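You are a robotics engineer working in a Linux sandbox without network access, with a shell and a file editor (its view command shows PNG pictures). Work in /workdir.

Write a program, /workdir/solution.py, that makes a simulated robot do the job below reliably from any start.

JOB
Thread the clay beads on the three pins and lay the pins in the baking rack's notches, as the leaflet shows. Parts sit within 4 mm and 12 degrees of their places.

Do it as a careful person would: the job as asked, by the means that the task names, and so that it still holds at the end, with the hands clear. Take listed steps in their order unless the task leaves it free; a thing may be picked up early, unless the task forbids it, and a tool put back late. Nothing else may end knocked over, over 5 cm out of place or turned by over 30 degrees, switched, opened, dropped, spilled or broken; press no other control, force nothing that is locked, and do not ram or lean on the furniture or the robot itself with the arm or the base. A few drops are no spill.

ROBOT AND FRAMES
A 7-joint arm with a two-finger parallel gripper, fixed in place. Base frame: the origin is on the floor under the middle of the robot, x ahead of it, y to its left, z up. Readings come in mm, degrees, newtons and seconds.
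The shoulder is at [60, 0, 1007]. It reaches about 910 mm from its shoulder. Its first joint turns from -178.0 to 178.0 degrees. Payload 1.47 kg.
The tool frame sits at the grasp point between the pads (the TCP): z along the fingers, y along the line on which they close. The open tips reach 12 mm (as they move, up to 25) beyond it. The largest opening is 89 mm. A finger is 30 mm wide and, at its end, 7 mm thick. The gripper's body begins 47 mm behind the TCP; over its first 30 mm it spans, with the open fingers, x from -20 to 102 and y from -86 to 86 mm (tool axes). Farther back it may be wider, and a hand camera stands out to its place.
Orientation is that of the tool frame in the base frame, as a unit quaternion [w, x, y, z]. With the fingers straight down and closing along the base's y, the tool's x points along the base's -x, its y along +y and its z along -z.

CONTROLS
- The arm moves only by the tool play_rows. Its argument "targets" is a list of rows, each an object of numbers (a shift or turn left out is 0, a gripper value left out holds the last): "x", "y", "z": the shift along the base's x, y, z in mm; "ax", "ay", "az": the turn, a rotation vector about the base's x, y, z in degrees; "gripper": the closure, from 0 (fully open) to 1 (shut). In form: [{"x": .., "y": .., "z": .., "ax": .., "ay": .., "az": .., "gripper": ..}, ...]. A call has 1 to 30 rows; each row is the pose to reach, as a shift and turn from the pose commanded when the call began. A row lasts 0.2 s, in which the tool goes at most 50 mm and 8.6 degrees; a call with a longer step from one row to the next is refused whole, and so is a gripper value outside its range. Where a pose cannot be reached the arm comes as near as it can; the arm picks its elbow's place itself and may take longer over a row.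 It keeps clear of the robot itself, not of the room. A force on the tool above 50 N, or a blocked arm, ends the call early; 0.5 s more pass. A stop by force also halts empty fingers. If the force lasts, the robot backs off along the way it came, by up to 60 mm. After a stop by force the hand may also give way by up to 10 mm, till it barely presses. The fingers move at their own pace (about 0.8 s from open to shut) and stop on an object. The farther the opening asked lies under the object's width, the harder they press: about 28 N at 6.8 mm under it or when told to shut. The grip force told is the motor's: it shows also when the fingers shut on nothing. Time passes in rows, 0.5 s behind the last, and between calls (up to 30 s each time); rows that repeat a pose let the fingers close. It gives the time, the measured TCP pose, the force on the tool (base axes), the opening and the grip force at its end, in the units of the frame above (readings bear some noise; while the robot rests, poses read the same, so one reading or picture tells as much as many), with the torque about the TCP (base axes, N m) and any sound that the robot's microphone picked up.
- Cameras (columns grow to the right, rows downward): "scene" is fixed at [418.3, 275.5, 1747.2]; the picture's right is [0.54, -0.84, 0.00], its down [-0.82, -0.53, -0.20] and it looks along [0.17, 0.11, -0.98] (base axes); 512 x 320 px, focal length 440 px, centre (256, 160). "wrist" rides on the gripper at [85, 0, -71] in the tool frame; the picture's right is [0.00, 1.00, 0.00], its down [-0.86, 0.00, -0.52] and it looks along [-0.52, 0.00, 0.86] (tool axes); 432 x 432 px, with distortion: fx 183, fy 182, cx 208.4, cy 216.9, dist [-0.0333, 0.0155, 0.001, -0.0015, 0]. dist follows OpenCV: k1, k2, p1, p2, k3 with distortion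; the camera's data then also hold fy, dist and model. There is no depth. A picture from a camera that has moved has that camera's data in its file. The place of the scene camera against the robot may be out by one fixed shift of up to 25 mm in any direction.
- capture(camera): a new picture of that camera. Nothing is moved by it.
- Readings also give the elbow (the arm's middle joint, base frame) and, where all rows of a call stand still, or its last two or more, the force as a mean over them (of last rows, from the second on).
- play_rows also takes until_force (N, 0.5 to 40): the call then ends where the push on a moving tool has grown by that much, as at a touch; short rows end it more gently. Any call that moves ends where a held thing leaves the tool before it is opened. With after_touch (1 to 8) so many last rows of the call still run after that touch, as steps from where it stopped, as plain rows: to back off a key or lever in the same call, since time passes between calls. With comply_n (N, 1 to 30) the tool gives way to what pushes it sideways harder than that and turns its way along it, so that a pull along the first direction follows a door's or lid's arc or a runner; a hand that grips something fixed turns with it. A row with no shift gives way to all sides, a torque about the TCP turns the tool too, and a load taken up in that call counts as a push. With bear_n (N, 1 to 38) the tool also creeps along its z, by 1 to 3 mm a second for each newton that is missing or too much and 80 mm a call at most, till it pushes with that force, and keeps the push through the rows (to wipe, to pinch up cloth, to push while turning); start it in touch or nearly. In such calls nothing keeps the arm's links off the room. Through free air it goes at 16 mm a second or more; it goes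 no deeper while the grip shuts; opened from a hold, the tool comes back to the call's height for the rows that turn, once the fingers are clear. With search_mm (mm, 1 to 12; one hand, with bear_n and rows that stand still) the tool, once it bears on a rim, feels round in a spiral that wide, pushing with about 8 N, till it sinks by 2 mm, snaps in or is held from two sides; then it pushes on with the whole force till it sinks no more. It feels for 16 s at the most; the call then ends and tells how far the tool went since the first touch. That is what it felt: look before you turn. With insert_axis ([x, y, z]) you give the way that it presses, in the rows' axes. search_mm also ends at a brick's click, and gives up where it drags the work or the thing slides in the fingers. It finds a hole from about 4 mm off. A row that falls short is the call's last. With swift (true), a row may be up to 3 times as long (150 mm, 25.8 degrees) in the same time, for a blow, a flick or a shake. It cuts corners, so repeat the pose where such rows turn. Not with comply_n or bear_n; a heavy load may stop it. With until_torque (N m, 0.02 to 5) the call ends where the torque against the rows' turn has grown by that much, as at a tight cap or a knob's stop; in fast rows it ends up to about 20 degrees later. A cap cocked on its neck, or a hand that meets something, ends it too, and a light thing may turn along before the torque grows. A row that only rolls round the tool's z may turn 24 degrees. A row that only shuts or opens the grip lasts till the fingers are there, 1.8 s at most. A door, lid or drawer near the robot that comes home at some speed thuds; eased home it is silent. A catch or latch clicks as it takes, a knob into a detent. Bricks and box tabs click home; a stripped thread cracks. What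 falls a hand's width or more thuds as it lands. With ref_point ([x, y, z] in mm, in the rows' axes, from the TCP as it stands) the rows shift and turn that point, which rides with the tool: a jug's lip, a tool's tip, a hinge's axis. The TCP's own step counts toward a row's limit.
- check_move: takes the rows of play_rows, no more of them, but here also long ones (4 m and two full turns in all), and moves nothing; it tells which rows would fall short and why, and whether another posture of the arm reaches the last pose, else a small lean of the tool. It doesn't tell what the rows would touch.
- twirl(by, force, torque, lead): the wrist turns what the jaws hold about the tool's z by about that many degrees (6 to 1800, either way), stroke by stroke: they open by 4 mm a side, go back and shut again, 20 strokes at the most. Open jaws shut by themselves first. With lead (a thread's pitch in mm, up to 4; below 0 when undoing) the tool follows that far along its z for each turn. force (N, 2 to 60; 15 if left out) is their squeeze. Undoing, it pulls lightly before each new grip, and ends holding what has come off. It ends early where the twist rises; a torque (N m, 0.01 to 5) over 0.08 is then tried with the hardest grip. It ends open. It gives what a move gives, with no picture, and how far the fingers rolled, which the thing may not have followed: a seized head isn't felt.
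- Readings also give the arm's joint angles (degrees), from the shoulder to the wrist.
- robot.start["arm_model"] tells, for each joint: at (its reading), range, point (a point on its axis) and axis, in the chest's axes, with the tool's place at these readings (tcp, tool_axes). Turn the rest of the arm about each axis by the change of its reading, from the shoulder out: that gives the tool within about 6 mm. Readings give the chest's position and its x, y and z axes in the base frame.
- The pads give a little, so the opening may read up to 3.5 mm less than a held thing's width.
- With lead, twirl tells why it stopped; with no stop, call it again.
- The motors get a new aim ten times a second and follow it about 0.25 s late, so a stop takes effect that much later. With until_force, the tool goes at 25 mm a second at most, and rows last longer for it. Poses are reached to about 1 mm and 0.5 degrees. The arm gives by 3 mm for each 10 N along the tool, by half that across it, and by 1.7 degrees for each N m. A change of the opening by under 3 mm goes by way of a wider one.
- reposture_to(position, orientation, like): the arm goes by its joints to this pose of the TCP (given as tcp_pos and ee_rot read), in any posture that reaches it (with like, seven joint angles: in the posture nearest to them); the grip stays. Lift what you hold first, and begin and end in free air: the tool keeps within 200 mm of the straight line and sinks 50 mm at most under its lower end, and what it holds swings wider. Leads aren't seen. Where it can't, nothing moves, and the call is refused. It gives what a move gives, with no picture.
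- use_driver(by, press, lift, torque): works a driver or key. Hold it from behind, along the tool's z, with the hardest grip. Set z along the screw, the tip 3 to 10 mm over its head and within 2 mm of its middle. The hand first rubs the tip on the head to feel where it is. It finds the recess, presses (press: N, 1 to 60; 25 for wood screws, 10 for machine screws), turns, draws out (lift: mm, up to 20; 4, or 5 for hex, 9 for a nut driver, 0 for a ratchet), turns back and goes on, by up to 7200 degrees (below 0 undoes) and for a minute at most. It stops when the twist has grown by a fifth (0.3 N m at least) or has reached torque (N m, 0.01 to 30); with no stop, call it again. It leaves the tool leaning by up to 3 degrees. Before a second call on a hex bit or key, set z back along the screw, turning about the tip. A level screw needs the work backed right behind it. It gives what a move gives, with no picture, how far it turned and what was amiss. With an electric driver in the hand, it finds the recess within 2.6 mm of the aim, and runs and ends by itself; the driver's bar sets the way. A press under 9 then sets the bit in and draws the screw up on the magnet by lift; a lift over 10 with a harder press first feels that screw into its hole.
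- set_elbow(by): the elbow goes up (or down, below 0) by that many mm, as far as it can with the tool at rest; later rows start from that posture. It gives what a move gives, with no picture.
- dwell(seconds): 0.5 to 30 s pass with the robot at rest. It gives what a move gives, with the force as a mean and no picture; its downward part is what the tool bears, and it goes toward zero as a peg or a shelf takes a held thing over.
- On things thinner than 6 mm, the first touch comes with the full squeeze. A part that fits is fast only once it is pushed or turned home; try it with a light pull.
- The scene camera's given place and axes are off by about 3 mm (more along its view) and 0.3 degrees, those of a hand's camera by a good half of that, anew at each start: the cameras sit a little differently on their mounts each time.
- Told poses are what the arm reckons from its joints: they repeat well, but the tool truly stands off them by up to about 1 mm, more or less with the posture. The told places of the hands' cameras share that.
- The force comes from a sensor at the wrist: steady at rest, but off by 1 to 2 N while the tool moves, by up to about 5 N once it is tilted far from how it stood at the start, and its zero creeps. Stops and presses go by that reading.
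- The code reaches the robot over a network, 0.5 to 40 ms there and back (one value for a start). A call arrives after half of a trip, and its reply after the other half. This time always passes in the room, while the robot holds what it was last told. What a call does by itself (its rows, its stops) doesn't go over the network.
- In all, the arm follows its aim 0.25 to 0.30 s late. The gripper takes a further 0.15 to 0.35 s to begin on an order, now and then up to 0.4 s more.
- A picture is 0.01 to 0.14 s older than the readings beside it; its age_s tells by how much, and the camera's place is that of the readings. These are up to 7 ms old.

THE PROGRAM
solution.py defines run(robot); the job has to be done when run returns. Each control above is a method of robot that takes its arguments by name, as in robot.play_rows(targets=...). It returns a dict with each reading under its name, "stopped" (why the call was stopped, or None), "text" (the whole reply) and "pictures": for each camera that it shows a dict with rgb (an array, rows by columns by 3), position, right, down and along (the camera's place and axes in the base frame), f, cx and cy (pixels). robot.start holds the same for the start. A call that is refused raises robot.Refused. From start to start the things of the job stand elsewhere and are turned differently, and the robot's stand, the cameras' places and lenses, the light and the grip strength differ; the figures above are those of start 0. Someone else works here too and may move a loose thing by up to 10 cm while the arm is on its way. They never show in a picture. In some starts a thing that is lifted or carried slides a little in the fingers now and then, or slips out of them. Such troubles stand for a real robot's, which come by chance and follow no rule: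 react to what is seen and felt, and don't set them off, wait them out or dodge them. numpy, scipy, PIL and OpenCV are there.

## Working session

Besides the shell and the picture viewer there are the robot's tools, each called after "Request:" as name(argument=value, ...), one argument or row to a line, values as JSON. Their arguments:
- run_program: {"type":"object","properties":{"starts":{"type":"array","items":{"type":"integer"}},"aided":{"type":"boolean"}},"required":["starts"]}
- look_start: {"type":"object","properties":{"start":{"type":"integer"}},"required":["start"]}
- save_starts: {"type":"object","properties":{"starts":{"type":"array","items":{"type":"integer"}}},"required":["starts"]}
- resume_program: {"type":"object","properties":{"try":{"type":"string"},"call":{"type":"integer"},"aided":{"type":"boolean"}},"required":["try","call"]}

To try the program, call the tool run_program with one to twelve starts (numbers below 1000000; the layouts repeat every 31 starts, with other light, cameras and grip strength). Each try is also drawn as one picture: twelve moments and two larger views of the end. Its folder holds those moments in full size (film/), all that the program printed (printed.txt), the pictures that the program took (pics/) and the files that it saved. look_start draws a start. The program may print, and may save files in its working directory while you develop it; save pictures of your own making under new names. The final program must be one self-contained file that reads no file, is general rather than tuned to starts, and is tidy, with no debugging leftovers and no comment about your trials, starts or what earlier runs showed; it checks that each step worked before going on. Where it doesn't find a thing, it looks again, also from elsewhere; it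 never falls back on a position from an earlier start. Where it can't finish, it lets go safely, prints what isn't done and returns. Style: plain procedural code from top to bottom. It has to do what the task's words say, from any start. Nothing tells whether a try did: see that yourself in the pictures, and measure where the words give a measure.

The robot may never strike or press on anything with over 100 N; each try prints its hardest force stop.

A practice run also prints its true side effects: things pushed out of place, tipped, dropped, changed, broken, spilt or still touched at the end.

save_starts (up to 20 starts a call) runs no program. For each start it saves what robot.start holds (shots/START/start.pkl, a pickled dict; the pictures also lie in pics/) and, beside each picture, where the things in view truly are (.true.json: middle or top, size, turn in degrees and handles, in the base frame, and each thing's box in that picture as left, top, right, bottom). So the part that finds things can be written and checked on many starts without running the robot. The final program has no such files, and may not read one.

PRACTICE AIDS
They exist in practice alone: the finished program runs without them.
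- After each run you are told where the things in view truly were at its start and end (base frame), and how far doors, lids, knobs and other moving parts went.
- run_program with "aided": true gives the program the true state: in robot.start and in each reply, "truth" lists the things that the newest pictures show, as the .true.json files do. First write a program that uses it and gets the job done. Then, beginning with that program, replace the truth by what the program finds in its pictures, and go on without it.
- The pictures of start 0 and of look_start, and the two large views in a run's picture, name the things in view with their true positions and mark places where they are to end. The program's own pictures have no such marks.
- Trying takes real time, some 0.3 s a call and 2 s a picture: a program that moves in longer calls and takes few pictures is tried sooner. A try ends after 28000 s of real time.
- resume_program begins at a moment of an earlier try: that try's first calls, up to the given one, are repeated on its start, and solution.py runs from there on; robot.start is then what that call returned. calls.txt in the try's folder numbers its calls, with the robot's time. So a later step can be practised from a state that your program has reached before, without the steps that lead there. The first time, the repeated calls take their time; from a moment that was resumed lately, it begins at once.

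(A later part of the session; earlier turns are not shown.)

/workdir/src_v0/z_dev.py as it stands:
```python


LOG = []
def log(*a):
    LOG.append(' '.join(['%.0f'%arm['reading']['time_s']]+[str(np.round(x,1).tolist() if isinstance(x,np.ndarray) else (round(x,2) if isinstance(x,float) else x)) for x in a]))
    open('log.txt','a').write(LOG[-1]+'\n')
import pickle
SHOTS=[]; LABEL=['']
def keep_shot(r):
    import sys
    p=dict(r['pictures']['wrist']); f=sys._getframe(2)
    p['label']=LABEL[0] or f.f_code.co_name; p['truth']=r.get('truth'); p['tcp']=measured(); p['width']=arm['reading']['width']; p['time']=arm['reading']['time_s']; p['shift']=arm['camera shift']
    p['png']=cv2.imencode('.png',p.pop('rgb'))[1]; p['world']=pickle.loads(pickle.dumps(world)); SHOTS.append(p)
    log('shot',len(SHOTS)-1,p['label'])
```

```bash
cd /workdir && cat src/a_head.py src/f_beads.py
```

```text
"""Thread nine clay beads on three pins and lay the pins in the baking rack, as the leaflet shows.

Lengths are in mm, angles in degrees. A tool pose is [x, y, z, azimuth, lean, roll]: the fingers
lean from straight down toward the azimuth, the hand camera rides on the side that the azimuth
points to, and the roll turns all that about the azimuth's line. A thing on the table has a
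place [x, y, yaw].
"""
import itertools

import cv2
import numpy as np
from scipy.spatial.transform import Rotation

UP = np.array([0.0, 0.0, 1.0])
TABLE = 740.0
SHOULDER = np.array([60.0, 0.0, 1007.0])
FULL_OPENING = 88.7
FINGER_TIP = 25.0
FINGER_HALF_WIDTH = 15.0
CAMERA_ON_TOOL = np.array([85.0, 0.0, -71.4])
CAMERA_AXES = np.array([[0.0, 1.0, 0.0], [-0.856, 0.0, -0.517], [-0.517, 0.0, 0.856]])
WIDE_BERTH = 22.0

# A finger as the hand camera sees it: its outline, and clean edges as (start, end, samples, way out).
FINGER_OUTLINE = [(15, 0, 0), (15, 6.5, 0), (13, 11, -15), (13, 11, -37), (17, 14, -43), (17, 14, -49),
                  (13, 27, -57), (13, 70, -68), (-15, 0, -70), (-15, 0, 0)]
FINGER_EDGES = [((15, 2, -2), (15, 5, -2), 10, (0, 0, 1.0)), ((10, 0.85, -2), (-12, 0.85, -2), 10, (0, -0.8, 0)),
                ((-15, 0.85, -4), (-15, 0.85, -30), 10, (0, -0.8, 0)), ((13, 9.5, -18), (13, 9.5, -35), 10, (0, 0.6, 0))]

# The leaflet. The rack's x runs from the handles to the tips, its y from the FRONT label back.
LEAFLET = [(50.0, ("orange", "purple", "white")),
           (0.0, ("blue", "yellow", "green")),
           (-50.0, ("red", "white", "red"))]
BEAD_COLOURS = sorted({colour for _, colours in LEAFLET for colour in colours})
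PIN_TIP_X = 55.0
HANDLE_XS = (-81.0, -46.0)
BEAD_XS = np.array([-19.5, 2.5, 24.5])

# The parts. Heights are over the table.
PIN_LENGTH = 136.0
WIRE_RADIUS = 1.75
STANDING_TIP = 146.0
STANDING_COLLAR = 59.0
LYING_AXIS = 34.0
HOLE_YS = (-50.0, 0.0, 50.0)
BEAD_LENGTH = 20.0
MAT_HALF = np.array([155.0, 250.0])
BLOCK_HALF = np.array([30.0, 75.0])
BLOCK_TOP = 28.0
RACK_HALF = np.array([50.0, 85.0])
LABEL_HALF = np.array([30.0, 5.5])
LABEL_Y = -76.0
RACK_FLOOR = 6.0
RACK_WALL_X = 37.0
LEAFLET_HALF_WIDTH = 210.0
LEAFLET_LEAN = 30.0

# The grips. A pin is held by the end of its wire, at a point of the fingers' edge.
BEAD_OPENING = 38.0
PIN_OPENING = 20.0
RACK_OPENING = 30.0
PIN_HOLD = np.array([-FINGER_HALF_WIDTH, 0.0, 17.0])
PIN_COVER = 13.0
PIN_SHIFT = 1.0
PIN_GRIP_X = PIN_TIP_X - PIN_COVER

# Colours as (hue, spread of the hue, saturation). White goes by its brightness.
TINTS = {"red": (3, 13, 0.5), "orange": (25, 10, 0.6), "yellow": (45, 11, 0.55), "green": (118, 30, 0.33),
         "blue": (219, 20, 0.5), "purple": (266, 22, 0.38), "wood": (31, 14, 0.4)}

# What the program knows: the arm's state and the things on the table.
arm = {}
world = {}


class GiveUp(Exception):
    """The job cannot be finished."""


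class Slipped(GiveUp):
    """The fingers have lost what they held."""


# ---------------------------------------------------------------- geometry

def wrap(angle):
    return (angle + 180.0) % 360.0 - 180.0


def heading(azimuth):
    return np.array([np.cos(np.radians(azimuth)), np.sin(np.radians(azimuth)), 0.0])


def azimuth_of(vector):
    return float(np.degrees(np.arctan2(vector[1], vector[0])))


def outward(point):
    """The azimuth from the shoulder to a point."""
    return azimuth_of(np.asarray(point)[:2] - SHOULDER[:2])


def axes_of(place):
    return np.column_stack([heading(place[2]), heading(place[2] + 90.0), UP])


def from_place(place, points):
    return np.asarray(points, float) @ axes_of(place).T + [place[0], place[1], TABLE]


def to_place(place, points):
    return (np.asarray(points, float) - [place[0], place[1], TABLE]) @ axes_of(place)


def tool_axes(pose):
    turn = Rotation.from_euler("ZXY", [pose[3], pose[5], -pose[4]], degrees=True)
    return turn.as_matrix() * [1.0, -1.0, -1.0]


def tool_pose(point, on_tool, azimuth, lean, roll=0.0):
    """The pose that brings a point of the tool to a point of the room."""
    pose = np.array([0.0, 0.0, 0.0, azimuth, lean, roll])
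    pose[:3] = point - tool_axes(pose) @ on_tool
    return pose


def shifted(pose, shift):
    return pose + np.r_[shift, 0.0, 0.0, 0.0]


def raised(pose, height):
    return shifted(pose, UP * height)


def steps_between(start, goal, step, turn):
    """Poses from start (left out) to goal, at most step and turn apart."""
    change = goal - start
    count = int(max(1, np.ceil(np.linalg.norm(change[:3]) / step),
                    np.ceil((np.linalg.norm(change[3:5]) + abs(change[5])) / turn)))
    return [start + change * (k + 1) / count for k in range(count)]


def steps_along(path, step, turn):
    return [pose for a, b in zip(path, path[1:]) for pose in steps_between(a, b, step, turn)]



# ---------------------------------------------------------------- finding beads

def rings(view, centres, radii):
    """The pixels of rings round points, square to the line of sight: [point, ring, way round, 2]."""
    sight = centres - view["position"]
    across = np.cross(sight, view["down"])
    upward = np.cross(sight, across)
    middle = project(view, centres)
    spokes = [project(view, centres + way / np.linalg.norm(way, axis=1, keepdims=True)) - middle
              for way in (across, upward)]
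    turns = np.radians(np.arange(0.0, 360.0, 22.5))[:, None]
    circle = spokes[0][:, None] * np.cos(turns) + spokes[1][:, None] * np.sin(turns)
    return middle[:, None, None] + np.reshape(radii, (-1, 1, 1)) * circle[:, None]


def ball_score(values):
    """How well a tint fills a bead's outline and ends there, from its values on two rings inside and two outside."""
    steps = np.sort(np.nan_to_num(np.minimum(values[:, :2].mean(1) - values[:, 2:].mean(1), 1.0)), axis=1)
    return 0.5 * steps[:, 2:6].mean(1) + 0.5 * steps.mean(1)


def on_top(view, image, centres):
    """Nearly the least value that an image has on the top faces of upright beads at these points."""
    ring = np.array([5.8 * heading(turn) for turn in range(0, 360, 45)]) + UP * BEAD_LENGTH / 2.0
    values = sample(image, project(view, centres[:, None] + ring))
    return np.where(np.isfinite(values).all(1), np.sort(values, axis=1)[:, 1], np.nan)


def hole_depth(view, centre):
    """How much darker a bead's hole is than its top, near 0 if none shows, and the bead's middle under it."""
    centres = centre + grid((-3.5, -3.5, 0), (3.5, 3.5, 0), 0.5).reshape(-1, 3)
    light = np.log(view["rgb"].max(-1))
    holes = sample(light, project(view, centres + UP * BEAD_LENGTH / 2.0))
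    depths = np.nan_to_num(on_top(view, light, centres) - holes)
    return depths.max(), middle_of_top(centres, depths, 2.5)


def in_sight(view, points):
    """Which points on the table a view shows well enough to find a bead there."""
    sight = points - view["position"]
    steep = -sight[:, 2] > 0.68 * np.linalg.norm(sight, axis=1)
    shown = np.isfinite(sample(view["rgb"][..., 0], project(view, points)))
    boxes = room_boxes()[:3] + block_boxes(world["block"]) + rack_boxes(world["rack"])
    return steep & shown & ~hidden(view, points, [(middle, axes, half + 4.0) for middle, axes, half in boxes])


def beads_in(view):
    """The beads that a view shows on the table. One that shows no hole may lie on its side, or be no bead."""
    points, inside = table_points(BEAD_LENGTH / 2.0, 3.0)
    points = points[inside]
    points = points[in_sight(view, points)]
    pixels, found = rings(view, points, (5.5, 8.0, 13.0, 15.5)), []
    for colour in BEAD_COLOURS if len(points) else ():
        tint = tinted(view, colour)
        values = sample(tint, pixels)
        scores = ball_score(values)
        if colour == "white":
            around = np.sort(np.nan_to_num(values[:, 3], nan=-9.0), axis=1)[:, -3]
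            scores = np.fmax(scores, np.minimum(on_top(view, tint, points) - around, 0.5))
            scores[np.median(sample(view["hsv"][..., 1], pixels[:, 0]), axis=1) > 0.2] = 0.0
        while scores.max() > 0.35:
            score, centre = scores.max(), middle_of_top(points, scores, 12.0)
            hole, under_hole = hole_depth(view, centre)
            upright, sureness = hole > 0.3, score + np.clip(hole, 0.0, 1.0)
            if sureness > 0.85:
                found.append({"colour": colour, "centre": under_hole if upright else centre, "upright": upright,
                              "sureness": sureness})
            scores[np.linalg.norm(points - centre, axis=1) < 16.0] = -1.0
    return found


def held_bead(view, hold):
    """Where the held bead's middle is in the tool frame, near hold, and how clearly its hole shows."""
    image = softened(view["whole"], 0.6)
    ways = np.array([np.cross(UP @ view["tool axes"], [0.0, 1.0, 0.0]), [0.0, 1.0, 0.0]])

    def score(shifts):
        centres = (hold + shifts @ ways) @ view["tool axes"].T + view["tool"]
        hole, outline = (np.tanh(np.linalg.norm(np.diff(sample(image, pixels), axis=1)[:, 0], axis=-1) / 0.25)
                         for pixels in (rings(view, centres + UP * BEAD_LENGTH / 2.0, (1.6, 3.7)),
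                                        rings(view, centres, (9.0, 11.5))))
        return np.sort(hole, axis=1)[:, :12].mean(1) + 0.7 * outline[:, [2, 3, 4, 5, 6, 10, 11, 12, 13, 14]].mean(1)

    shifts = grid((-9, -2.4), (9, 2.4), 0.3).reshape(-1, 2)
    scores = score(shifts)
    return hold + middle_of_top(shifts, scores, 1.5) @ ways, scores.max()


def wire_tip(views, hole, lowest):
    """The tip of the pin that stands in a hole, from its wire above a height, and how clearly that shows."""
    foot = from_place(world["block"], [0.0, hole, 0.0])
    heights = np.linspace(lowest, STANDING_TIP - 3.0, 24)
    shifts = grid((-7, -7, 0), (7, 7, 0), 0.25).reshape(-1, 3)
    wires = foot + heights[:, None] * UP + shifts[:, None] * (heights[:, None] / STANDING_TIP)
    scores, clearness = -0.004 * (shifts ** 2).sum(1), []
    for view in views:
        across = 3.3 * heading(azimuth_of(foot - view["position"]) + 90.0)
        image = softened(view["rgb"], 0.5)
        left, middle, right = (sample(image, project(view, wires + way * across)) for way in (-1, 0, 1))
        steps = [np.linalg.norm(np.nan_to_num(middle - side).reshape(len(shifts), 8, 3, 3).mean(2), axis=-1)
                 for side in (left, right)]
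        ridge = np.tanh(np.minimum(*steps) / 0.25).mean(1)
        scores = scores + ridge
        clearness.append(ridge)
    clear = min(ridge[scores.argmax()] - np.median(ridge) for ridge in clearness)
    return foot + STANDING_TIP * UP + middle_of_top(shifts, scores, 2.0), clear


def lying_axis(view, centre):
    """The azimuth of a lying bead's hole, up to half a turn: it runs across the bead's stripes."""
    offsets = grid((-7.5, -7.5, 0), (7.5, 7.5, 0), 0.5)[:, :, 0]
    radii = np.linalg.norm(offsets, axis=-1)
    skin = centre + offsets + UP * np.sqrt(np.maximum(105.0 - radii ** 2, 0.0))[..., None]
    light = np.nan_to_num(sample(np.log(view["rgb"].min(-1)), project(view, skin)))
    slopes = np.array(np.gradient(light - cv2.GaussianBlur(light, (0, 0), 3.0)))[:, radii < 6.5]
    return azimuth_of(np.linalg.eigh(slopes @ slopes.T)[1][:, -1])


# ---------------------------------------------------------------- measuring a pin in the rack

def along_pin(view, notch, xs, radius, turns):
    """The pixels of lines along a laid pin, turned about its axis from the side that faces the camera."""
    camera = to_place(world["rack"], view["position"])
    turns = np.radians(turns) + np.arctan2(camera[1] - notch, camera[2] - LYING_AXIS)
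    ways = np.column_stack([0.0 * turns, np.sin(turns), np.cos(turns)])
    axis = np.array([[x, notch, LYING_AXIS] for x in xs])
    return project(view, from_place(world["rack"], axis[:, None] + radius * ways))


def colour_share(view, colour, pixels):
    """How much of a bead's colour these pixels have, from 0 to 1."""
    if colour == "white":
        return np.exp(-(sample(view["hsv"][..., 1], pixels) / 0.3) ** 4)
    return sample(tinted(view, colour), pixels)


def laid_beads(view, notch, colours):
    """The x of the beads on a laid pin, from their colours and two stripes each, and how clearly they show."""
    xs = np.arange(-55.0, 55.0, 0.25)
    skin = along_pin(view, notch, xs, 9.0, (-30, -15, 0, 15, 30))

    def at(profile, *offsets):
        return np.array([np.interp(xs + offset, xs, profile) for offset in offsets])

    light = sample(np.log(view["rgb"].min(-1)), skin).mean(1)
    ridge = np.nan_to_num(light - at(light, -1.7, 1.7).mean(0))
    scores = []
    for colour in colours:
        stripes = at(np.tanh(ridge / (-0.2 if colour == "white" else 0.4)), -4.3, 4.3)
        share = at(np.nan_to_num(colour_share(view, colour, skin).mean(1)), -7.5, -1.0, 1.0, 7.5)
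        scores.append((stripes.min(0) + stripes.mean(0) + 1.0) * share.mean(0) / 3.0)
    triples = grid((-40, 19, 19), (5, 36, 36), 0.5).reshape(-1, 3).cumsum(1)
    triples = triples[triples[:, 2] < RACK_WALL_X - BEAD_LENGTH / 2.0 + 2.0]
    each = np.column_stack([np.interp(triples[:, k], xs, scores[k]) for k in range(3)])
    return middle_of_top(triples, each.sum(1), 1.2), each[each.sum(1).argmax()].min()


def laid_handle(view, notch):
    """How far a laid pin lies off its place along its length, from its handle, and how clearly that shows."""
    xs, shifts = np.arange(-115.0, -10.0, 0.25), np.arange(-25.0, 25.0, 0.25)
    sides = [sample(tinted(view, "wood"), along_pin(view, notch, xs, 6.0, (turn - 20, turn, turn + 20))).mean(1)
             for turn in (0, 180)]
    wood = np.nan_to_num(np.minimum(*sides))
    outer, inner = HANDLE_XS
    probes = ((outer - 1.5, -0.2), (outer + 1.5, 0.2), ((outer + inner) / 2.0, 0.2), (inner - 1.5, 0.6), (inner + 1.5, -0.6))
    scores = sum(weight * np.interp(shifts + x, xs, wood) for x, weight in probes)
    return middle_of_top(shifts[:, None], scores, 3.0)[0], scores.max()
```

```bash
cd /workdir && cat src/g_track.py src/h_beads.py
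```

```text
# ---------------------------------------------------------------- keeping track of things

def views_from(robot, spots, distance, turn=0.0):
    """One by one, views from over each of these spots that the arm can get to."""
    for spot in spots:
        if go_to_look(robot, spot, distance, turn):
            yield look(robot)


def lookouts():
    return list(from_place(world["mat"], [(-150, 130, 0), (40, 130, 0), (40, -170, 0), (-150, -170, 0)]))


def search_views(robot, last=None):
    """One by one, views of where a thing last was, of the whole table, and closer ones of its parts."""
    yield from views_from(robot, ([] if last is None else [np.r_[last[:2], TABLE]]) + lookouts(), 300.0)
    spots = [(x, y * way, 0) for x, way in ((60, 1), (-110, -1), (-280, 1)) for y in (-250, -85, 85, 250)]
    yield from views_from(robot, from_place(world["mat"], spots), 230.0, turn=40.0)


def note_beads(view):
    """Bring the list of loose beads up to date with a view."""
    def outdated(bead):
        centre = bead["centre"][None]
        return (np.linalg.norm(centre - view["position"]) < 330.0 and in_sight(view, centre)[0]
                and np.isfinite(sample(view["rgb"], rings(view, centre, (13.0,)))).all())

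    beads = beads_in(view) + [bead for bead in world["beads"] if not outdated(bead)]
    world["beads"] = []
    for bead in sorted(beads, key=lambda bead: -bead["sureness"]):
        if all(np.linalg.norm(bead["centre"] - other["centre"]) > 15.0 for other in world["beads"]):
            world["beads"].append(bead)


def forget(bead):
    world["beads"] = [other for other in world["beads"] if other is not bead]


def has_moved(view, name):
    """Whether a view shows that the block or the rack is no longer where it was."""
    fit, half = (fit_block, BLOCK_HALF) if name == "block" else (fit_rack, RACK_HALF)
    outline = from_place(world[name], rim(half, BLOCK_TOP, 20.0)[:, 0])
    sight = outline - view["position"]
    shown = np.isfinite(sample(view["rgb"][..., 0], project(view, outline)))
    if np.mean(shown & (-sight[:, 2] > 0.45 * np.linalg.norm(sight, axis=1))) < 0.5:
        return False
    place, quality = fit([view], world[name])
    change = place - world[name]
    moved = quality < 0.14 or np.linalg.norm(change[:2]) > 5.0 or abs(change[2]) > 3.0
    log("MOVED" if moved else "still", name, change, float(quality), true_error(name))  # DEV
    return moved


def find(robot, name):
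    """Search for the block or the rack."""
    last = world.get(name)
    for view in search_views(robot, last):
        place = rough_block([view]) if name == "block" else rough_rack([view])
        if place is not None:
            if name == "block" and last is not None:
                place[2] = last[2] + wrap(2.0 * (place[2] - last[2])) / 2.0
            world[name] = place
            log("FOUND", name, place, true_error(name))  # DEV
            if "block" in world and "rack" in world:
                note_beads(view)
            return
    raise GiveUp(f"the {name} is nowhere to be seen")


def find_mat(robot):
    """Find the mat in the first pictures, or else in new ones from higher up."""
    pictures = robot.start["pictures"]
    views = [view_of(pictures["scene"]), hand_view(pictures["wrist"], arm["reading"]["width"])]
    for _ in range(3):
        world["mat"] = rough_mat(views)
        if world["mat"] is not None:
            return
        move(robot, [shifted(arm["pose"], 50.0 * UP - 30.0 * heading(outward(arm["pose"])))])
        views = [view_of(robot.capture(camera="scene")["pictures"]["scene"]), look(robot)]
    raise GiveUp("the mat is nowhere to be seen")


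def survey(robot):
    """Find the mat, the leaflet, the block, the rack and the beads."""
    find_mat(robot)
    world["leaflet"] = fit_leaflet([])
    leave_start(robot)
    views = [look(robot)]
    world["mat"] = fit_mat(views, world["mat"])
    world["leaflet"] = fit_leaflet(views)
    views += views_from(robot, lookouts(), 310.0)
    arm["camera shift"] = camera_shift(views)
    for view in views:
        view["position"] = view["position"] + view["tool axes"] @ arm["camera shift"]
    world["mat"] = fit_mat(views, world["mat"])
    world["leaflet"] = fit_leaflet(views)
    for name, place in (("block", rough_block(views)), ("rack", rough_rack(views))):
        if place is None:
            find(robot, name)
        else:
            world[name] = place
    for view in views:
        note_beads(view)
    log_survey()  # DEV


# ---------------------------------------------------------------- handling beads

def bead_hold(lean):
    """Where the fingers take an upright bead: near the corner of their tips, which stays clear of the table."""
    inset = 8.0 / (np.cos(np.radians(lean)) + np.sin(np.radians(lean)))
    return np.array([inset - FINGER_HALF_WIDTH, 0.0, FINGER_TIP - inset])


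def from_above(pose):
    return [raised(pose, 50.0), pose]


def bead_grips(bead):
    """Poses in which to take a bead, the handiest first. The camera then looks down the hole of an upright one."""
    options = sorted(itertools.product(range(-130, 131, 10), (45, 50, 40, 55, 35, 60, 30)),
                     key=lambda o: abs(o[0]) + 6.0 * abs(o[1] - 45))
    return (tool_pose(bead["centre"], bead_hold(lean), outward(bead["centre"]) + aside, lean) for aside, lean in options)


def go_over_bead(robot, colour, last, in_vain):
    """Bring the hand over a bead of a colour, and give the bead and its grip.

    The search for one begins near last. Places that were tried in vain are passed over and added to.
    """
    views = search_views(robot, last)
    while True:
        for bead in world["beads"]:
            if bead["colour"] == colour and all(np.linalg.norm(bead["centre"] - other) > 10.0 for other in in_vain):
                pose = reach(robot, bead_grips(bead), from_above, 8.0, but=[bead])
                if pose is not None:
                    return bead, pose
                in_vain.append(bead["centre"])
        view = next(views, None)
        if view is None:
            raise GiveUp(f"no {colour} bead is to be seen where the hand can get at it")
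        log("SEARCH", colour)  # DEV
        note_beads(view)


def take_bead(robot, bead, pose):
    """From over a bead, go down, grip it and lift it. Tells whether the fingers hold it."""
    forget(bead)
    taken = move(robot, [raised(pose, 25.0)], step=10.0) and move(robot, [pose], step=5.0, touch=5.0) and grip(robot, 18.0, 23.0)
    if not taken:
        log("MISSED")  # DEV
        set_opening(robot, BEAD_OPENING)
    move(robot, [raised(pose, 50.0)])
    return taken


def put_down(robot, hold, lean):
    """Set what the fingers hold on a free spot of the mat, and let go of it."""
    spots = from_place(world["mat"], grid((-150, -200, 10), (50, 200, 10), 40.0).reshape(-1, 3))
    spots = sorted(spots, key=lambda spot: np.linalg.norm(spot - arm["pose"][:3]))
    poses = (tool_pose(spot, hold, outward(spot) + aside, lean) for aside in (0, 45, -45, 90, -90) for spot in spots)
    pose = reach(robot, poses, from_above, 35.0)
    if pose is None:
        raise GiveUp("there is no room to put down what the fingers hold")
    log("PUT DOWN")  # DEV
    if move(robot, [raised(pose, 14.0)], step=5.0, touch=4.0):
        move(robot, [raised(pose, -3.0)], step=1.0, touch=4.0)
    set_opening(robot, BEAD_OPENING)
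    move(robot, [raised(pose, 50.0)], step=10.0)


def stand_up(robot, bead, axis):
    """Take a lying bead along its hole, tip the hand back, and set the bead on its end."""
    hold, out = np.array([-7.4, 0.0, 21.0]), outward(bead["centre"])
    asides = sorted((wrap(axis - out), wrap(axis + 180.0 - out)), key=abs)
    poses = [tool_pose(bead["centre"] + UP, hold, out + aside + off, lean)
             for off in (0, 12, -12) for lean in (60, 55, 50) for aside in asides]
    pose = reach(robot, poses, from_above, 6.0, but=[bead])
    log("STAND UP", axis, pose)  # DEV
    if pose is None:
        forget(bead)
    elif take_bead(robot, bead, pose):
        put_down(robot, hold, -18.0)


def fetch_bead(robot, colour, last):
    """Pick up a bead of a colour, upright. Gives the lean of the hand that holds it."""
    set_opening(robot, BEAD_OPENING)
    in_vain = []
    for _ in range(12):
        planned, pose = go_over_bead(robot, colour, last, in_vain)
        last = planned["centre"]
        view = look(robot)
        moved = [name for name in ("block", "rack") if has_moved(view, name)]
        for name in moved:
            find(robot, name)
        if moved:
            continue
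        note_beads(view)
        bead = min(world["beads"], key=lambda bead: np.linalg.norm(bead["centre"] - last), default=None)
        if bead is None or bead["colour"] != colour or np.linalg.norm(bead["centre"] - last) > 10.0:
            log("GONE", colour, last)  # DEV
            if planned["sureness"] < 1.2:
                in_vain.append(last)
            continue
        log("bead", colour, float(bead["sureness"]), bead["centre"] - last, true_error(colour + " clay bead", bead["centre"]))  # DEV
        pose = shifted(pose, bead["centre"] - last)
        if not bead["upright"]:
            stand_up(robot, bead, lying_axis(view, bead["centre"]))
            last = arm["pose"][:3]
        elif room_on(from_above(pose), hand_balls(BEAD_OPENING), obstacles([bead])) > 0.0:
            if take_bead(robot, bead, pose):
                return pose[4]
            note_beads(look(robot))
    raise GiveUp(f"the fingers get no hold of a {colour} bead")


def sight_pin(robot, hole, lean):
    """Look at a standing pin from two sides. Gives its tip, the azimuth from which to get at it, and the views."""
    stack = STANDING_COLLAR + BEAD_LENGTH * len(world["standing"][hole])

    def way_to(pose):
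        sides = [shifted(pose, 25.0 * UP + 85.0 * heading(pose[3] + aside)) for aside in (145.0, -145.0)]
        return sides + [raised(pose, 25.0), raised(pose, stack + 7.0 - STANDING_TIP)]

    for _ in range(5):
        tip = from_place(world["block"], [0.0, hole, STANDING_TIP])
        asides = sorted(range(-130, 131, 10), key=lambda aside: abs(abs(aside) - 35) + 15 * (aside > 0))
        poses = [tool_pose(tip, bead_hold(lean), outward(tip) + aside, lean) for aside in asides]
        pose = reach(robot, poses, way_to, 10.0, but=[hole], opening=BEAD_OPENING)
        if pose is None:
            return None
        views = [look(robot)]
        if not has_moved(views[0], "block") and move(robot, [way_to(pose)[1]]):
            views.append(look(robot))
            if not has_moved(views[1], "block"):
                world["block"] = fit_block(views, world["block"])[0]
                tip = from_place(world["block"], [0.0, hole, STANDING_TIP])
                seen, clearness = wire_tip(views, hole, min(max(stack + 8.0, 95.0), 125.0))
                log("wire", seen - tip, float(clearness), true_error("baking pin", tip + 0.6 * (clearness > 0.1) * (seen - tip) - 68 * UP))  # DEV
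                return tip + (0.6 if clearness > 0.1 else 0.0) * (seen - tip), pose[3], views
        find(robot, "block")
    raise GiveUp("the block does not stay in one place")


def lower_to_seat(robot, pose, depth):
    """Lower a held bead past the pose at its pin's tip. Tells whether it came to bear at about that depth."""
    for _ in range(3):
        move(robot, [raised(pose, 7.0 - depth)], step=5.0, touch=4.0)
        sunk = pose[2] - arm["pose"][2]
        if sunk > depth - 9.0:
            return not move(robot, [raised(pose, -13.0 - depth)], step=1.0, touch=4.0)
        log("EARLY STOP", sunk, depth)  # DEV
        if sunk < 0.0:
            break
        move(robot, [raised(arm["pose"], 2.0)])
    return False


def thread_bead(robot, hole, lean):
    """Put the held bead on a standing pin. Tells whether it is on; if not, the fingers still hold it."""
    depth = STANDING_TIP - STANDING_COLLAR - BEAD_LENGTH * (len(world["standing"][hole]) + 0.5)
    for offset in [np.zeros(3)] * 2 + [2.5 * heading(turn) for turn in (0, 180, 90, 270)]:
        sighted = sight_pin(robot, hole, lean)
        if sighted is None:
            return False
        tip, azimuth, views = sighted
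        hold, clearness = held_bead(views[-1], bead_hold(lean))
        log("held", hold - bead_hold(lean), float(clearness), true_error("clay bead", views[-1]["tool"] + views[-1]["tool axes"] @ hold))  # DEV
        if clearness < 0.55:
            return False
        pose = tool_pose(tip + offset, hold, azimuth, lean)
        seated = move(robot, [raised(pose, 25.0), raised(pose, 18.0)]) and lower_to_seat(robot, pose, depth)
        log("THREAD" if seated else "NOT THREADED", arm["pose"][2] - pose[2] + depth)  # DEV
        if seated:
            set_opening(robot, BEAD_OPENING)
        move(robot, [raised(pose, 25.0)], step=15.0)
        if seated:
            return True
    return False


def add_bead(robot, hole, colour):
    """Fetch a bead of a colour and thread it on a standing pin."""
    last = None
    for _ in range(5):
        try:
            lean = fetch_bead(robot, colour, last)
            if thread_bead(robot, hole, lean):
                world["standing"][hole].append(colour)
                return
            put_down(robot, bead_hold(lean), lean)
        except Slipped:
            print(f"The {colour} bead slipped out of the fingers.")
            log("SLIPPED bead", arm["reading"]["text"][:300])  # DEV
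        last = arm["pose"][:3]
    raise GiveUp(f"the {colour} bead does not go on its pin")
```

```bash
cd /workdir && cat src/i_pins.py src/z_dev.py dev/x_drop2.py dev/sum.sh
```

```text
# ---------------------------------------------------------------- handling pins

def sight_rack(robot, notch):
    """Look at a pair of notches from the side of the handles and that of the tips, and note the rack's place."""
    for _ in range(5):
        rack, views = world["rack"], []
        across = wrap(2.0 * (rack[2] + 90.0 - outward(rack))) / 2.0
        for view in views_from(robot, from_place(rack, [(-65.0, notch, 0.0), (55.0, notch, 0.0)]), 185.0, across):
            if has_moved(view, "rack"):
                break
            views.append(view)
        if len(views) == 2:
            world["rack"] = fit_rack(views, rack)[0]
            log("rack", world["rack"], true_error("rack"))  # DEV
            return views
        find(robot, "rack")
    raise GiveUp("the rack cannot be made out")


def along_held_pin(lean, distance):
    """The point in the tool frame that far from the grip along a pin that was taken at this lean."""
    return PIN_HOLD + distance * np.array([-np.sin(np.radians(lean)), 0.0, np.cos(np.radians(lean))])


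def lay_poses(notch, lean):
    """Poses in which to let go of a pin that was taken at this lean. Some need it to pivot in the fingers."""
    poses = []
    for pivot, roll in [(0, roll) for roll in (0, 15, -15, 30, -30)] + list(itertools.product((10, 20, 30), (0, 15, -15))):
        last_lean = lean - 90.0 + pivot
        seat = from_place(world["rack"], [PIN_GRIP_X + 0.15 * max(last_lean, 0.0), notch, LYING_AXIS])
        azimuth = outward(seat) + wrap(world["rack"][2] - outward(seat))
        poses.append(tool_pose(seat, PIN_HOLD, azimuth, last_lean, roll))
    return poses


def lay_way(notch, lean, pose):
    """The way down to such a pose: the wire first meets the handle's notch, and the fingers go round the other wall."""
    far_notch = from_place(world["rack"], [-RACK_WALL_X - 1.5, notch, LYING_AXIS])
    meeting = tool_pose(far_notch, along_held_pin(lean, PIN_GRIP_X + RACK_WALL_X + 1.5), *pose[3:])
    return [raised(meeting, 45.0), meeting, raised(pose, min(14.0, meeting[2] - pose[2])), pose]


def can_lay(notch, lean, hole):
    shape, boxes = hand_balls(PIN_OPENING), obstacles([hole, "rack"])
    return any(room_on(lay_way(notch, lean, pose), shape, boxes) > 2.0 and posture_for(pose, joint_angles()) is not None
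               for pose in lay_poses(notch, lean))


def take_pin(robot, hole, notch):
    """Draw a pin out of the block by the end of its wire. Gives the lean of the hand that holds it, or None."""
    def way_to(pose):
        return [shifted(pose, 25.0 * UP - 50.0 * heading(pose[3])), pose, raised(pose, 75.0)]

    sighted = sight_pin(robot, hole, 45.0)
    if sighted is None:
        raise GiveUp("the hand finds no way to the threaded pin")
    tip = sighted[0]
    leans = [lean for lean in (75.0, 70.0, 65.0) if can_lay(notch, lean, hole)]
    options = sorted(itertools.product(leans, range(-90, 91, 15)), key=lambda o: abs(o[1]) - 4.0 * o[0])
    poses = [tool_pose(tip - PIN_COVER * UP, PIN_HOLD, outward(tip) + aside, lean) for lean, aside in options]
    set_opening(robot, PIN_OPENING)
    pose = reach(robot, poses, way_to, 6.0, but=[hole])
    if pose is None:
        raise GiveUp("the hand finds no way to take the pin to its notches")
    if not (move(robot, [pose], step=5.0, touch=4.0) and grip(robot, 2.0, 6.0)):
        log("MISSED pin")  # DEV
        set_opening(robot, PIN_OPENING)
        move(robot, way_to(pose)[:1], step=10.0)
        return None
    move(robot, way_to(pose)[2:], step=12.0)
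    arm["load"] = balls(along_held_pin(pose[4], 20.0), along_held_pin(pose[4], 116.0), 9.0, 10)
    return pose[4]


def tip_pin(robot, lean):
    """In free air, tip the held pin till it is nearly level, its beads still resting on its collar."""
    azimuth = outward(arm["pose"])
    poses = [np.r_[SHOULDER[:2] + distance * heading(azimuth)[:2], TABLE + height, azimuth, lean - 75.0, 0.0]
             for height in (245.0, 290.0) for distance in (520.0, 460.0, 580.0)]
    if reach(robot, poses, lambda pose: [pose], WIDE_BERTH) is None:
        raise GiveUp("there is no room to turn the pin")


def lay_pin(robot, notch, lean):
    """Lay the held pin in its notches and let go of it."""
    for _ in range(5):
        pose = reach(robot, lay_poses(notch, lean), lambda pose: lay_way(notch, lean, pose), 5.0, ["rack"], PIN_OPENING)
        if pose is None:
            raise GiveUp("the hand finds no way to the rack's notches")
        if not has_moved(look(robot), "rack"):
            log("over", true_error("baking pin", from_place(world["rack"], [-13, notch, 79])))  # DEV
            above, *down = lay_way(notch, lean, pose)
            move(robot, [raised(above, -20.0)], step=12.0)
            if not move(robot, [raised(stop, 1.0) for stop in down], step=3.0, touch=4.0):
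                move(robot, [raised(pose, 1.0)], step=2.0, touch=5.0)
            log("LAY", arm["pose"][2] - pose[2], pose[4] + 90 - lean, pose[5])  # DEV
            if arm["pose"][2] < pose[2] + 6.0 and not has_moved(look(robot), "rack"):
                set_opening(robot, PIN_OPENING)
                world["laid"].append(notch)
                move(robot, [raised(pose, 20.0), above], step=15.0)
                return
            move(robot, [raised(pose, 20.0), above], step=12.0)
        sight_rack(robot, notch)
    raise GiveUp("the pin does not go down into its notches")


def move_pin(robot, hole, notch):
    """Take a threaded pin from the block to the rack."""
    colours = world["standing"][hole]
    for _ in range(4):
        sight_rack(robot, notch)
        try:
            lean = take_pin(robot, hole, notch)
            if lean is not None:
                del world["standing"][hole]
                tip_pin(robot, lean)
                lay_pin(robot, notch, lean)
                return
        except Slipped:
            print("The pin slipped out of the fingers.")
            log("SLIPPED pin", arm["reading"]["text"][:300])  # DEV
            world["standing"][hole] = colours
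        set_opening(robot, BEAD_OPENING)
    raise GiveUp("the fingers get no hold of the pin")


def measure_pin(robot, notch, colours):
    """How far a laid pin and its beads lie off their places along the rack, or None if they do not show there."""
    views = sight_rack(robot, notch)
    fits = [laid_beads(view, notch, colours) for view in views]
    shift, clearness = laid_handle(views[0], notch)
    log("laid", notch, shift, float(clearness), *[np.r_[xs, 10 * c] for xs, c in fits], true_laid(notch))  # DEV
    clear = sorted((xs for xs, score in fits if score > 0.4), key=np.ptp)
    if not clear:
        return None
    xs = np.mean([xs for xs in clear if np.abs(xs - clear[0]).max() < 3.5], axis=0)
    return (shift if clearness > 0.45 else xs[0] + 22.0), xs - BEAD_XS


def slide(robot, notch, x, width, change):
    """Grip a laid pin or its beads from above, at x, and shift that along the rack. Tells whether the hand got there."""
    point, along = from_place(world["rack"], [x, notch, LYING_AXIS]), change * heading(world["rack"][2])
    asides = sorted((wrap(world["rack"][2] + flip - outward(point)) for flip in (0.0, 180.0)), key=abs)
    poses = [tool_pose(point, np.array([0.0, 0.0, 19.0]), outward(point) + aside, lean, roll)
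             for lean in (0, 10, -10) for roll in (0, 10, -10, 20, -20) for aside in asides]
    pose = reach(robot, poses, lambda pose: [raised(pose, 40.0), pose, shifted(pose, along)], 5.0, but=["rack"])
    log("SLIDE", x, width, change)  # DEV
    if pose is not None and not has_moved(look(robot), "rack"):
        if move(robot, [pose], step=5.0, touch=4.0):
            set_opening(robot, width - 3.5)
            move(robot, [shifted(pose, along)], step=1.0, touch=6.0)
            set_opening(robot, RACK_OPENING)
        move(robot, [np.r_[arm["pose"][:2], raised(pose, 40.0)[2:]]], step=12.0)
    return pose is not None


def settle_pin(robot, notch, colours):
    """Shift a laid pin and its beads to where the leaflet shows them. Tells whether all are within 4 mm of that."""
    set_opening(robot, RACK_OPENING)
    for tries_left in range(5, -1, -1):
        found = measure_pin(robot, notch, colours)
        if found is None:
            found = measure_pin(robot, notch, colours)
        if found is None:
            raise GiveUp("a laid pin does not show in its notches")
        shift, misses = found
        first, pair = misses[0] - shift / 2.0, misses[1:].mean() - shift / 2.0
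        if tries_left == 0:
            break
        if not -0.5 < shift < 2.8:
            change = PIN_SHIFT - shift
            grips = ((np.mean(HANDLE_XS) - 1.0 + shift, 12.0), (57.5 - min(change, 0.0), 2.0 * WIRE_RADIUS))
            shifted_any = any(slide(robot, notch, x, width, change) for x, width in grips)
        elif abs(pair) > 1.3:
            middle = min(BEAD_XS[1:].mean() + misses[1:].mean(), 20.5 + min(pair, 0.0))
            shifted_any = slide(robot, notch, middle, 20.5, -pair)
        elif first > 2.0 or misses[0] < -3.0:
            shifted_any = slide(robot, notch, max(first, 0.0) - 20.5, 20.5, -first)
        else:
            break
        if not shifted_any:
            break
    return max(abs(shift), np.abs(misses).max()) < 4.0


# ---------------------------------------------------------------- the job

def withdraw(robot):
    """Put down whatever the fingers still hold, and take the hand clear of everything."""
    try:
        if arm["load"]:
            put_down(robot, PIN_HOLD, -8.0)
        elif arm["held"]:
            put_down(robot, bead_hold(arm["pose"][4]), arm["pose"][4])
        if world.get("leaflet") is not None and not travel(robot, rest_pose()):
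            move(robot, [raised(arm["pose"], 100.0)])
    except (GiveUp, robot.Refused) as trouble:
        print("The hand could not be taken clear:", trouble)


def run(robot):
    read_start(robot)
    world.clear()
    world.update(beads=[], laid=[], standing={hole: [] for hole in HOLE_YS})
    done = {}
    try:
        survey(robot)
        for notch, colours in LEAFLET:
            hole = min(world["standing"], key=lambda y: np.linalg.norm(from_place(world["block"], [0, y, 0]) - SHOULDER))
            for colour in colours:
                add_bead(robot, hole, colour)
            move_pin(robot, hole, notch)
            done[colours] = settle_pin(robot, notch, colours)
        for notch, colours in LEAFLET[:-1]:
            done[colours] = False
            done[colours] = settle_pin(robot, notch, colours)
    except (GiveUp, robot.Refused) as trouble:
        print("Stopped:", trouble)
    withdraw(robot)
    for _, colours in LEAFLET:
        print("Done:" if done.get(colours) else "Not done:", "the pin with", ", ".join(colours), "in its notches")


import pickle, sys, traceback
SHOTS=[]; LABEL=['']; LOGFILE=[None]
def fmt(x):
    if isinstance(x,np.ndarray): return str(np.round(x.astype(float),1).tolist())
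    if isinstance(x,(float,np.floating)): return '%.2f'%x
    return str(x)
def log(*a):
    open('log.txt','a').write(' '.join(['%.0f'%arm['reading']['time_s']]+[fmt(x) for x in a]).replace('\n',' | ')+'\n')
def keep_shot(r):
    p=dict(r['pictures']['wrist']); names=[]; f=sys._getframe(2)
    while f and f.f_code.co_name!='run': names.append(f.f_code.co_name); f=f.f_back
    names=[n for n in names if n not in('views_from','search_views')]
    p['label']=LABEL[0] or '<'.join(names[:2]); p['truth']=r.get('truth'); p['tcp']=measured(); p['width']=arm['reading']['width']; p['time']=arm['reading']['time_s']; p['shift']=arm['camera shift']
    p['png']=cv2.imencode('.png',p.pop('rgb'))[1]; p['world']=pickle.loads(pickle.dumps(world)); SHOTS.append(p)
    log('shot',len(SHOTS)-1,p['label'])
def last_truth(name,near=None,back=1):
    c=[t for s in SHOTS[:-back-1:-1] for t in (s['truth'] or []) if name in t['name']]
    if near is not None: c.sort(key=lambda t:np.linalg.norm(np.array(t['centre'])-near))
    return c[0] if c else None
def true_error(name,at=None,back=1):
    t=last_truth(name,at,back)
    if t is None: return 'err ?'
    if at is not None: return 'err %s tilt %s'%(fmt(at-t['centre']),t['tilt'])
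    sym=180 if name=='block' else 360
    return 'err '+fmt(np.r_[world[name][:2]-t['centre'][:2],(world[name][2]-t['yaw']+sym/2)%sym-sym/2])
def true_laid(notch):
    t=last_truth('rack')
    if t is None: return ''
    P=[(u['name'],to_place([*t['centre'][:2],t['yaw']],u['centre'])) for u in SHOTS[-1]['truth']]
    return 'true %s %s'%(fmt(np.array([p[0]+13 for n,p in P if 'baking pin' in n and abs(p[1]-notch)<12 and abs(p[0])<45])),fmt(np.sort([p[0] for n,p in P if 'clay' in n and abs(p[1]-notch)<12 and abs(p[0])<45])))
def log_survey():
    L=last_truth('bead leaflet',back=9)
    if L: log('leaflet err',world['leaflet']-np.r_[np.array(L['centre'][:2])-96.5*heading(L['yaw']+90)[:2],L['yaw']+90])
    log('SURVEY block',true_error('block',back=9),'rack',true_error('rack',back=9),'beads',[(b['colour'][:2]+('' if b['upright'] else '?'),round(float(b['sureness']),1)) for b in world['beads']])
def judge(robot):
    look(robot); t=last_truth('rack',back=4)
    if t is None: return log('JUDGE no rack')
    seen={}
    for s in SHOTS[-3:]:
        for u in s['truth']:
            p=to_place([*t['centre'][:2],t['yaw']],u['centre']); seen[(u['name'],round(p[1]/50),round(p[0]/22) if 'clay' in u['name'] else 0)]=p
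    worst=0
    for y,cols in LEAFLET:
        for name,goal in [('baking pin',(-13,y,34))]+[(c+' clay bead',(x,y,33)) for c,x in zip(cols,BEAD_XS)]:
            worst=max(worst,min([np.linalg.norm(p-goal) for k,p in seen.items() if k[0]==name],default=99))
    log('JUDGE','OK' if worst<4 else 'BAD',float(worst))
real_run=run
def run(robot):
    try:
        real_run(robot)
        if robot.start.get('truth'): judge(robot)
    except Exception: log('CRASH',traceback.format_exc()); raise
    finally: pickle.dump(SHOTS,open('shots.pkl','wb'))

real_fetch=fetch_bead; FAULT=[None]
def fetch_bead(robot,colour,last):
    lean=real_fetch(robot,colour,last)
    f,FAULT[0]=FAULT[0],None
    if f and f[0]=='drop':
        move(robot,[raised(arm['pose'],f[1])]); set_opening(robot,BEAD_OPENING); log('DROP',colour,f[1]); raise Slipped('test')
    if f and f[0]=='block':
        world['block']=world['block']+f[1]; log('DROP block belief',f[1])
    return lean
def run(robot):
    read_start(robot); world.clear(); world.update(beads=[], laid=[], standing={hole: [] for hole in HOLE_YS})
    try:
        survey(robot)
        rng=np.random.default_rng(int(abs(world['rack'][0])*10))
        colours=[['orange','purple','blue'],['yellow','green','purple'],['green','blue','orange']][rng.integers(3)]
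        hole = min(world["standing"], key=lambda y: np.linalg.norm(from_place(world["block"], [0, y, 0]) - SHOULDER))
        for colour,f in zip(colours,[('drop',rng.uniform(-30,10)),('block',np.r_[heading(rng.uniform(0,360))[:2]*rng.uniform(30,90),rng.uniform(-20,20)]),('drop',rng.uniform(30,100))]):
            FAULT[0]=f
            add_bead(robot, hole, colour)
            log('DROP recovered')
    except Exception: log('CRASH',traceback.format_exc()[-200:])
    finally: pickle.dump(SHOTS,open('shots.pkl','wb'))
#!/bin/bash
# short story of runs: dev/sum.sh 017 [width]
for d in /workdir/runs/$1*; do echo "== $(basename $d) t=$(tail -1 $d/log.txt | cut -d' ' -f1) settle $(grep -c ' settle ' $d/log.txt) refused $(grep -c REFUSED $d/log.txt) noroute $(grep -c 'no route' $d/log.txt) shots $(grep -c ' shot ' $d/log.txt) slides $(grep -c SLIDE $d/log.txt)"; grep -E "JUDGE|DROP|BUMPED|MOVED|FOUND|NOT THR|EARLY|NO REACH|MISSED|SLIPPED|GONE|SEARCH|STAND|PUT DOWN|CRASH|SHORT.*\] [0-9.]+ $" $d/log.txt | cut -c1-${2:-170} | head -${3:-14}; done
```

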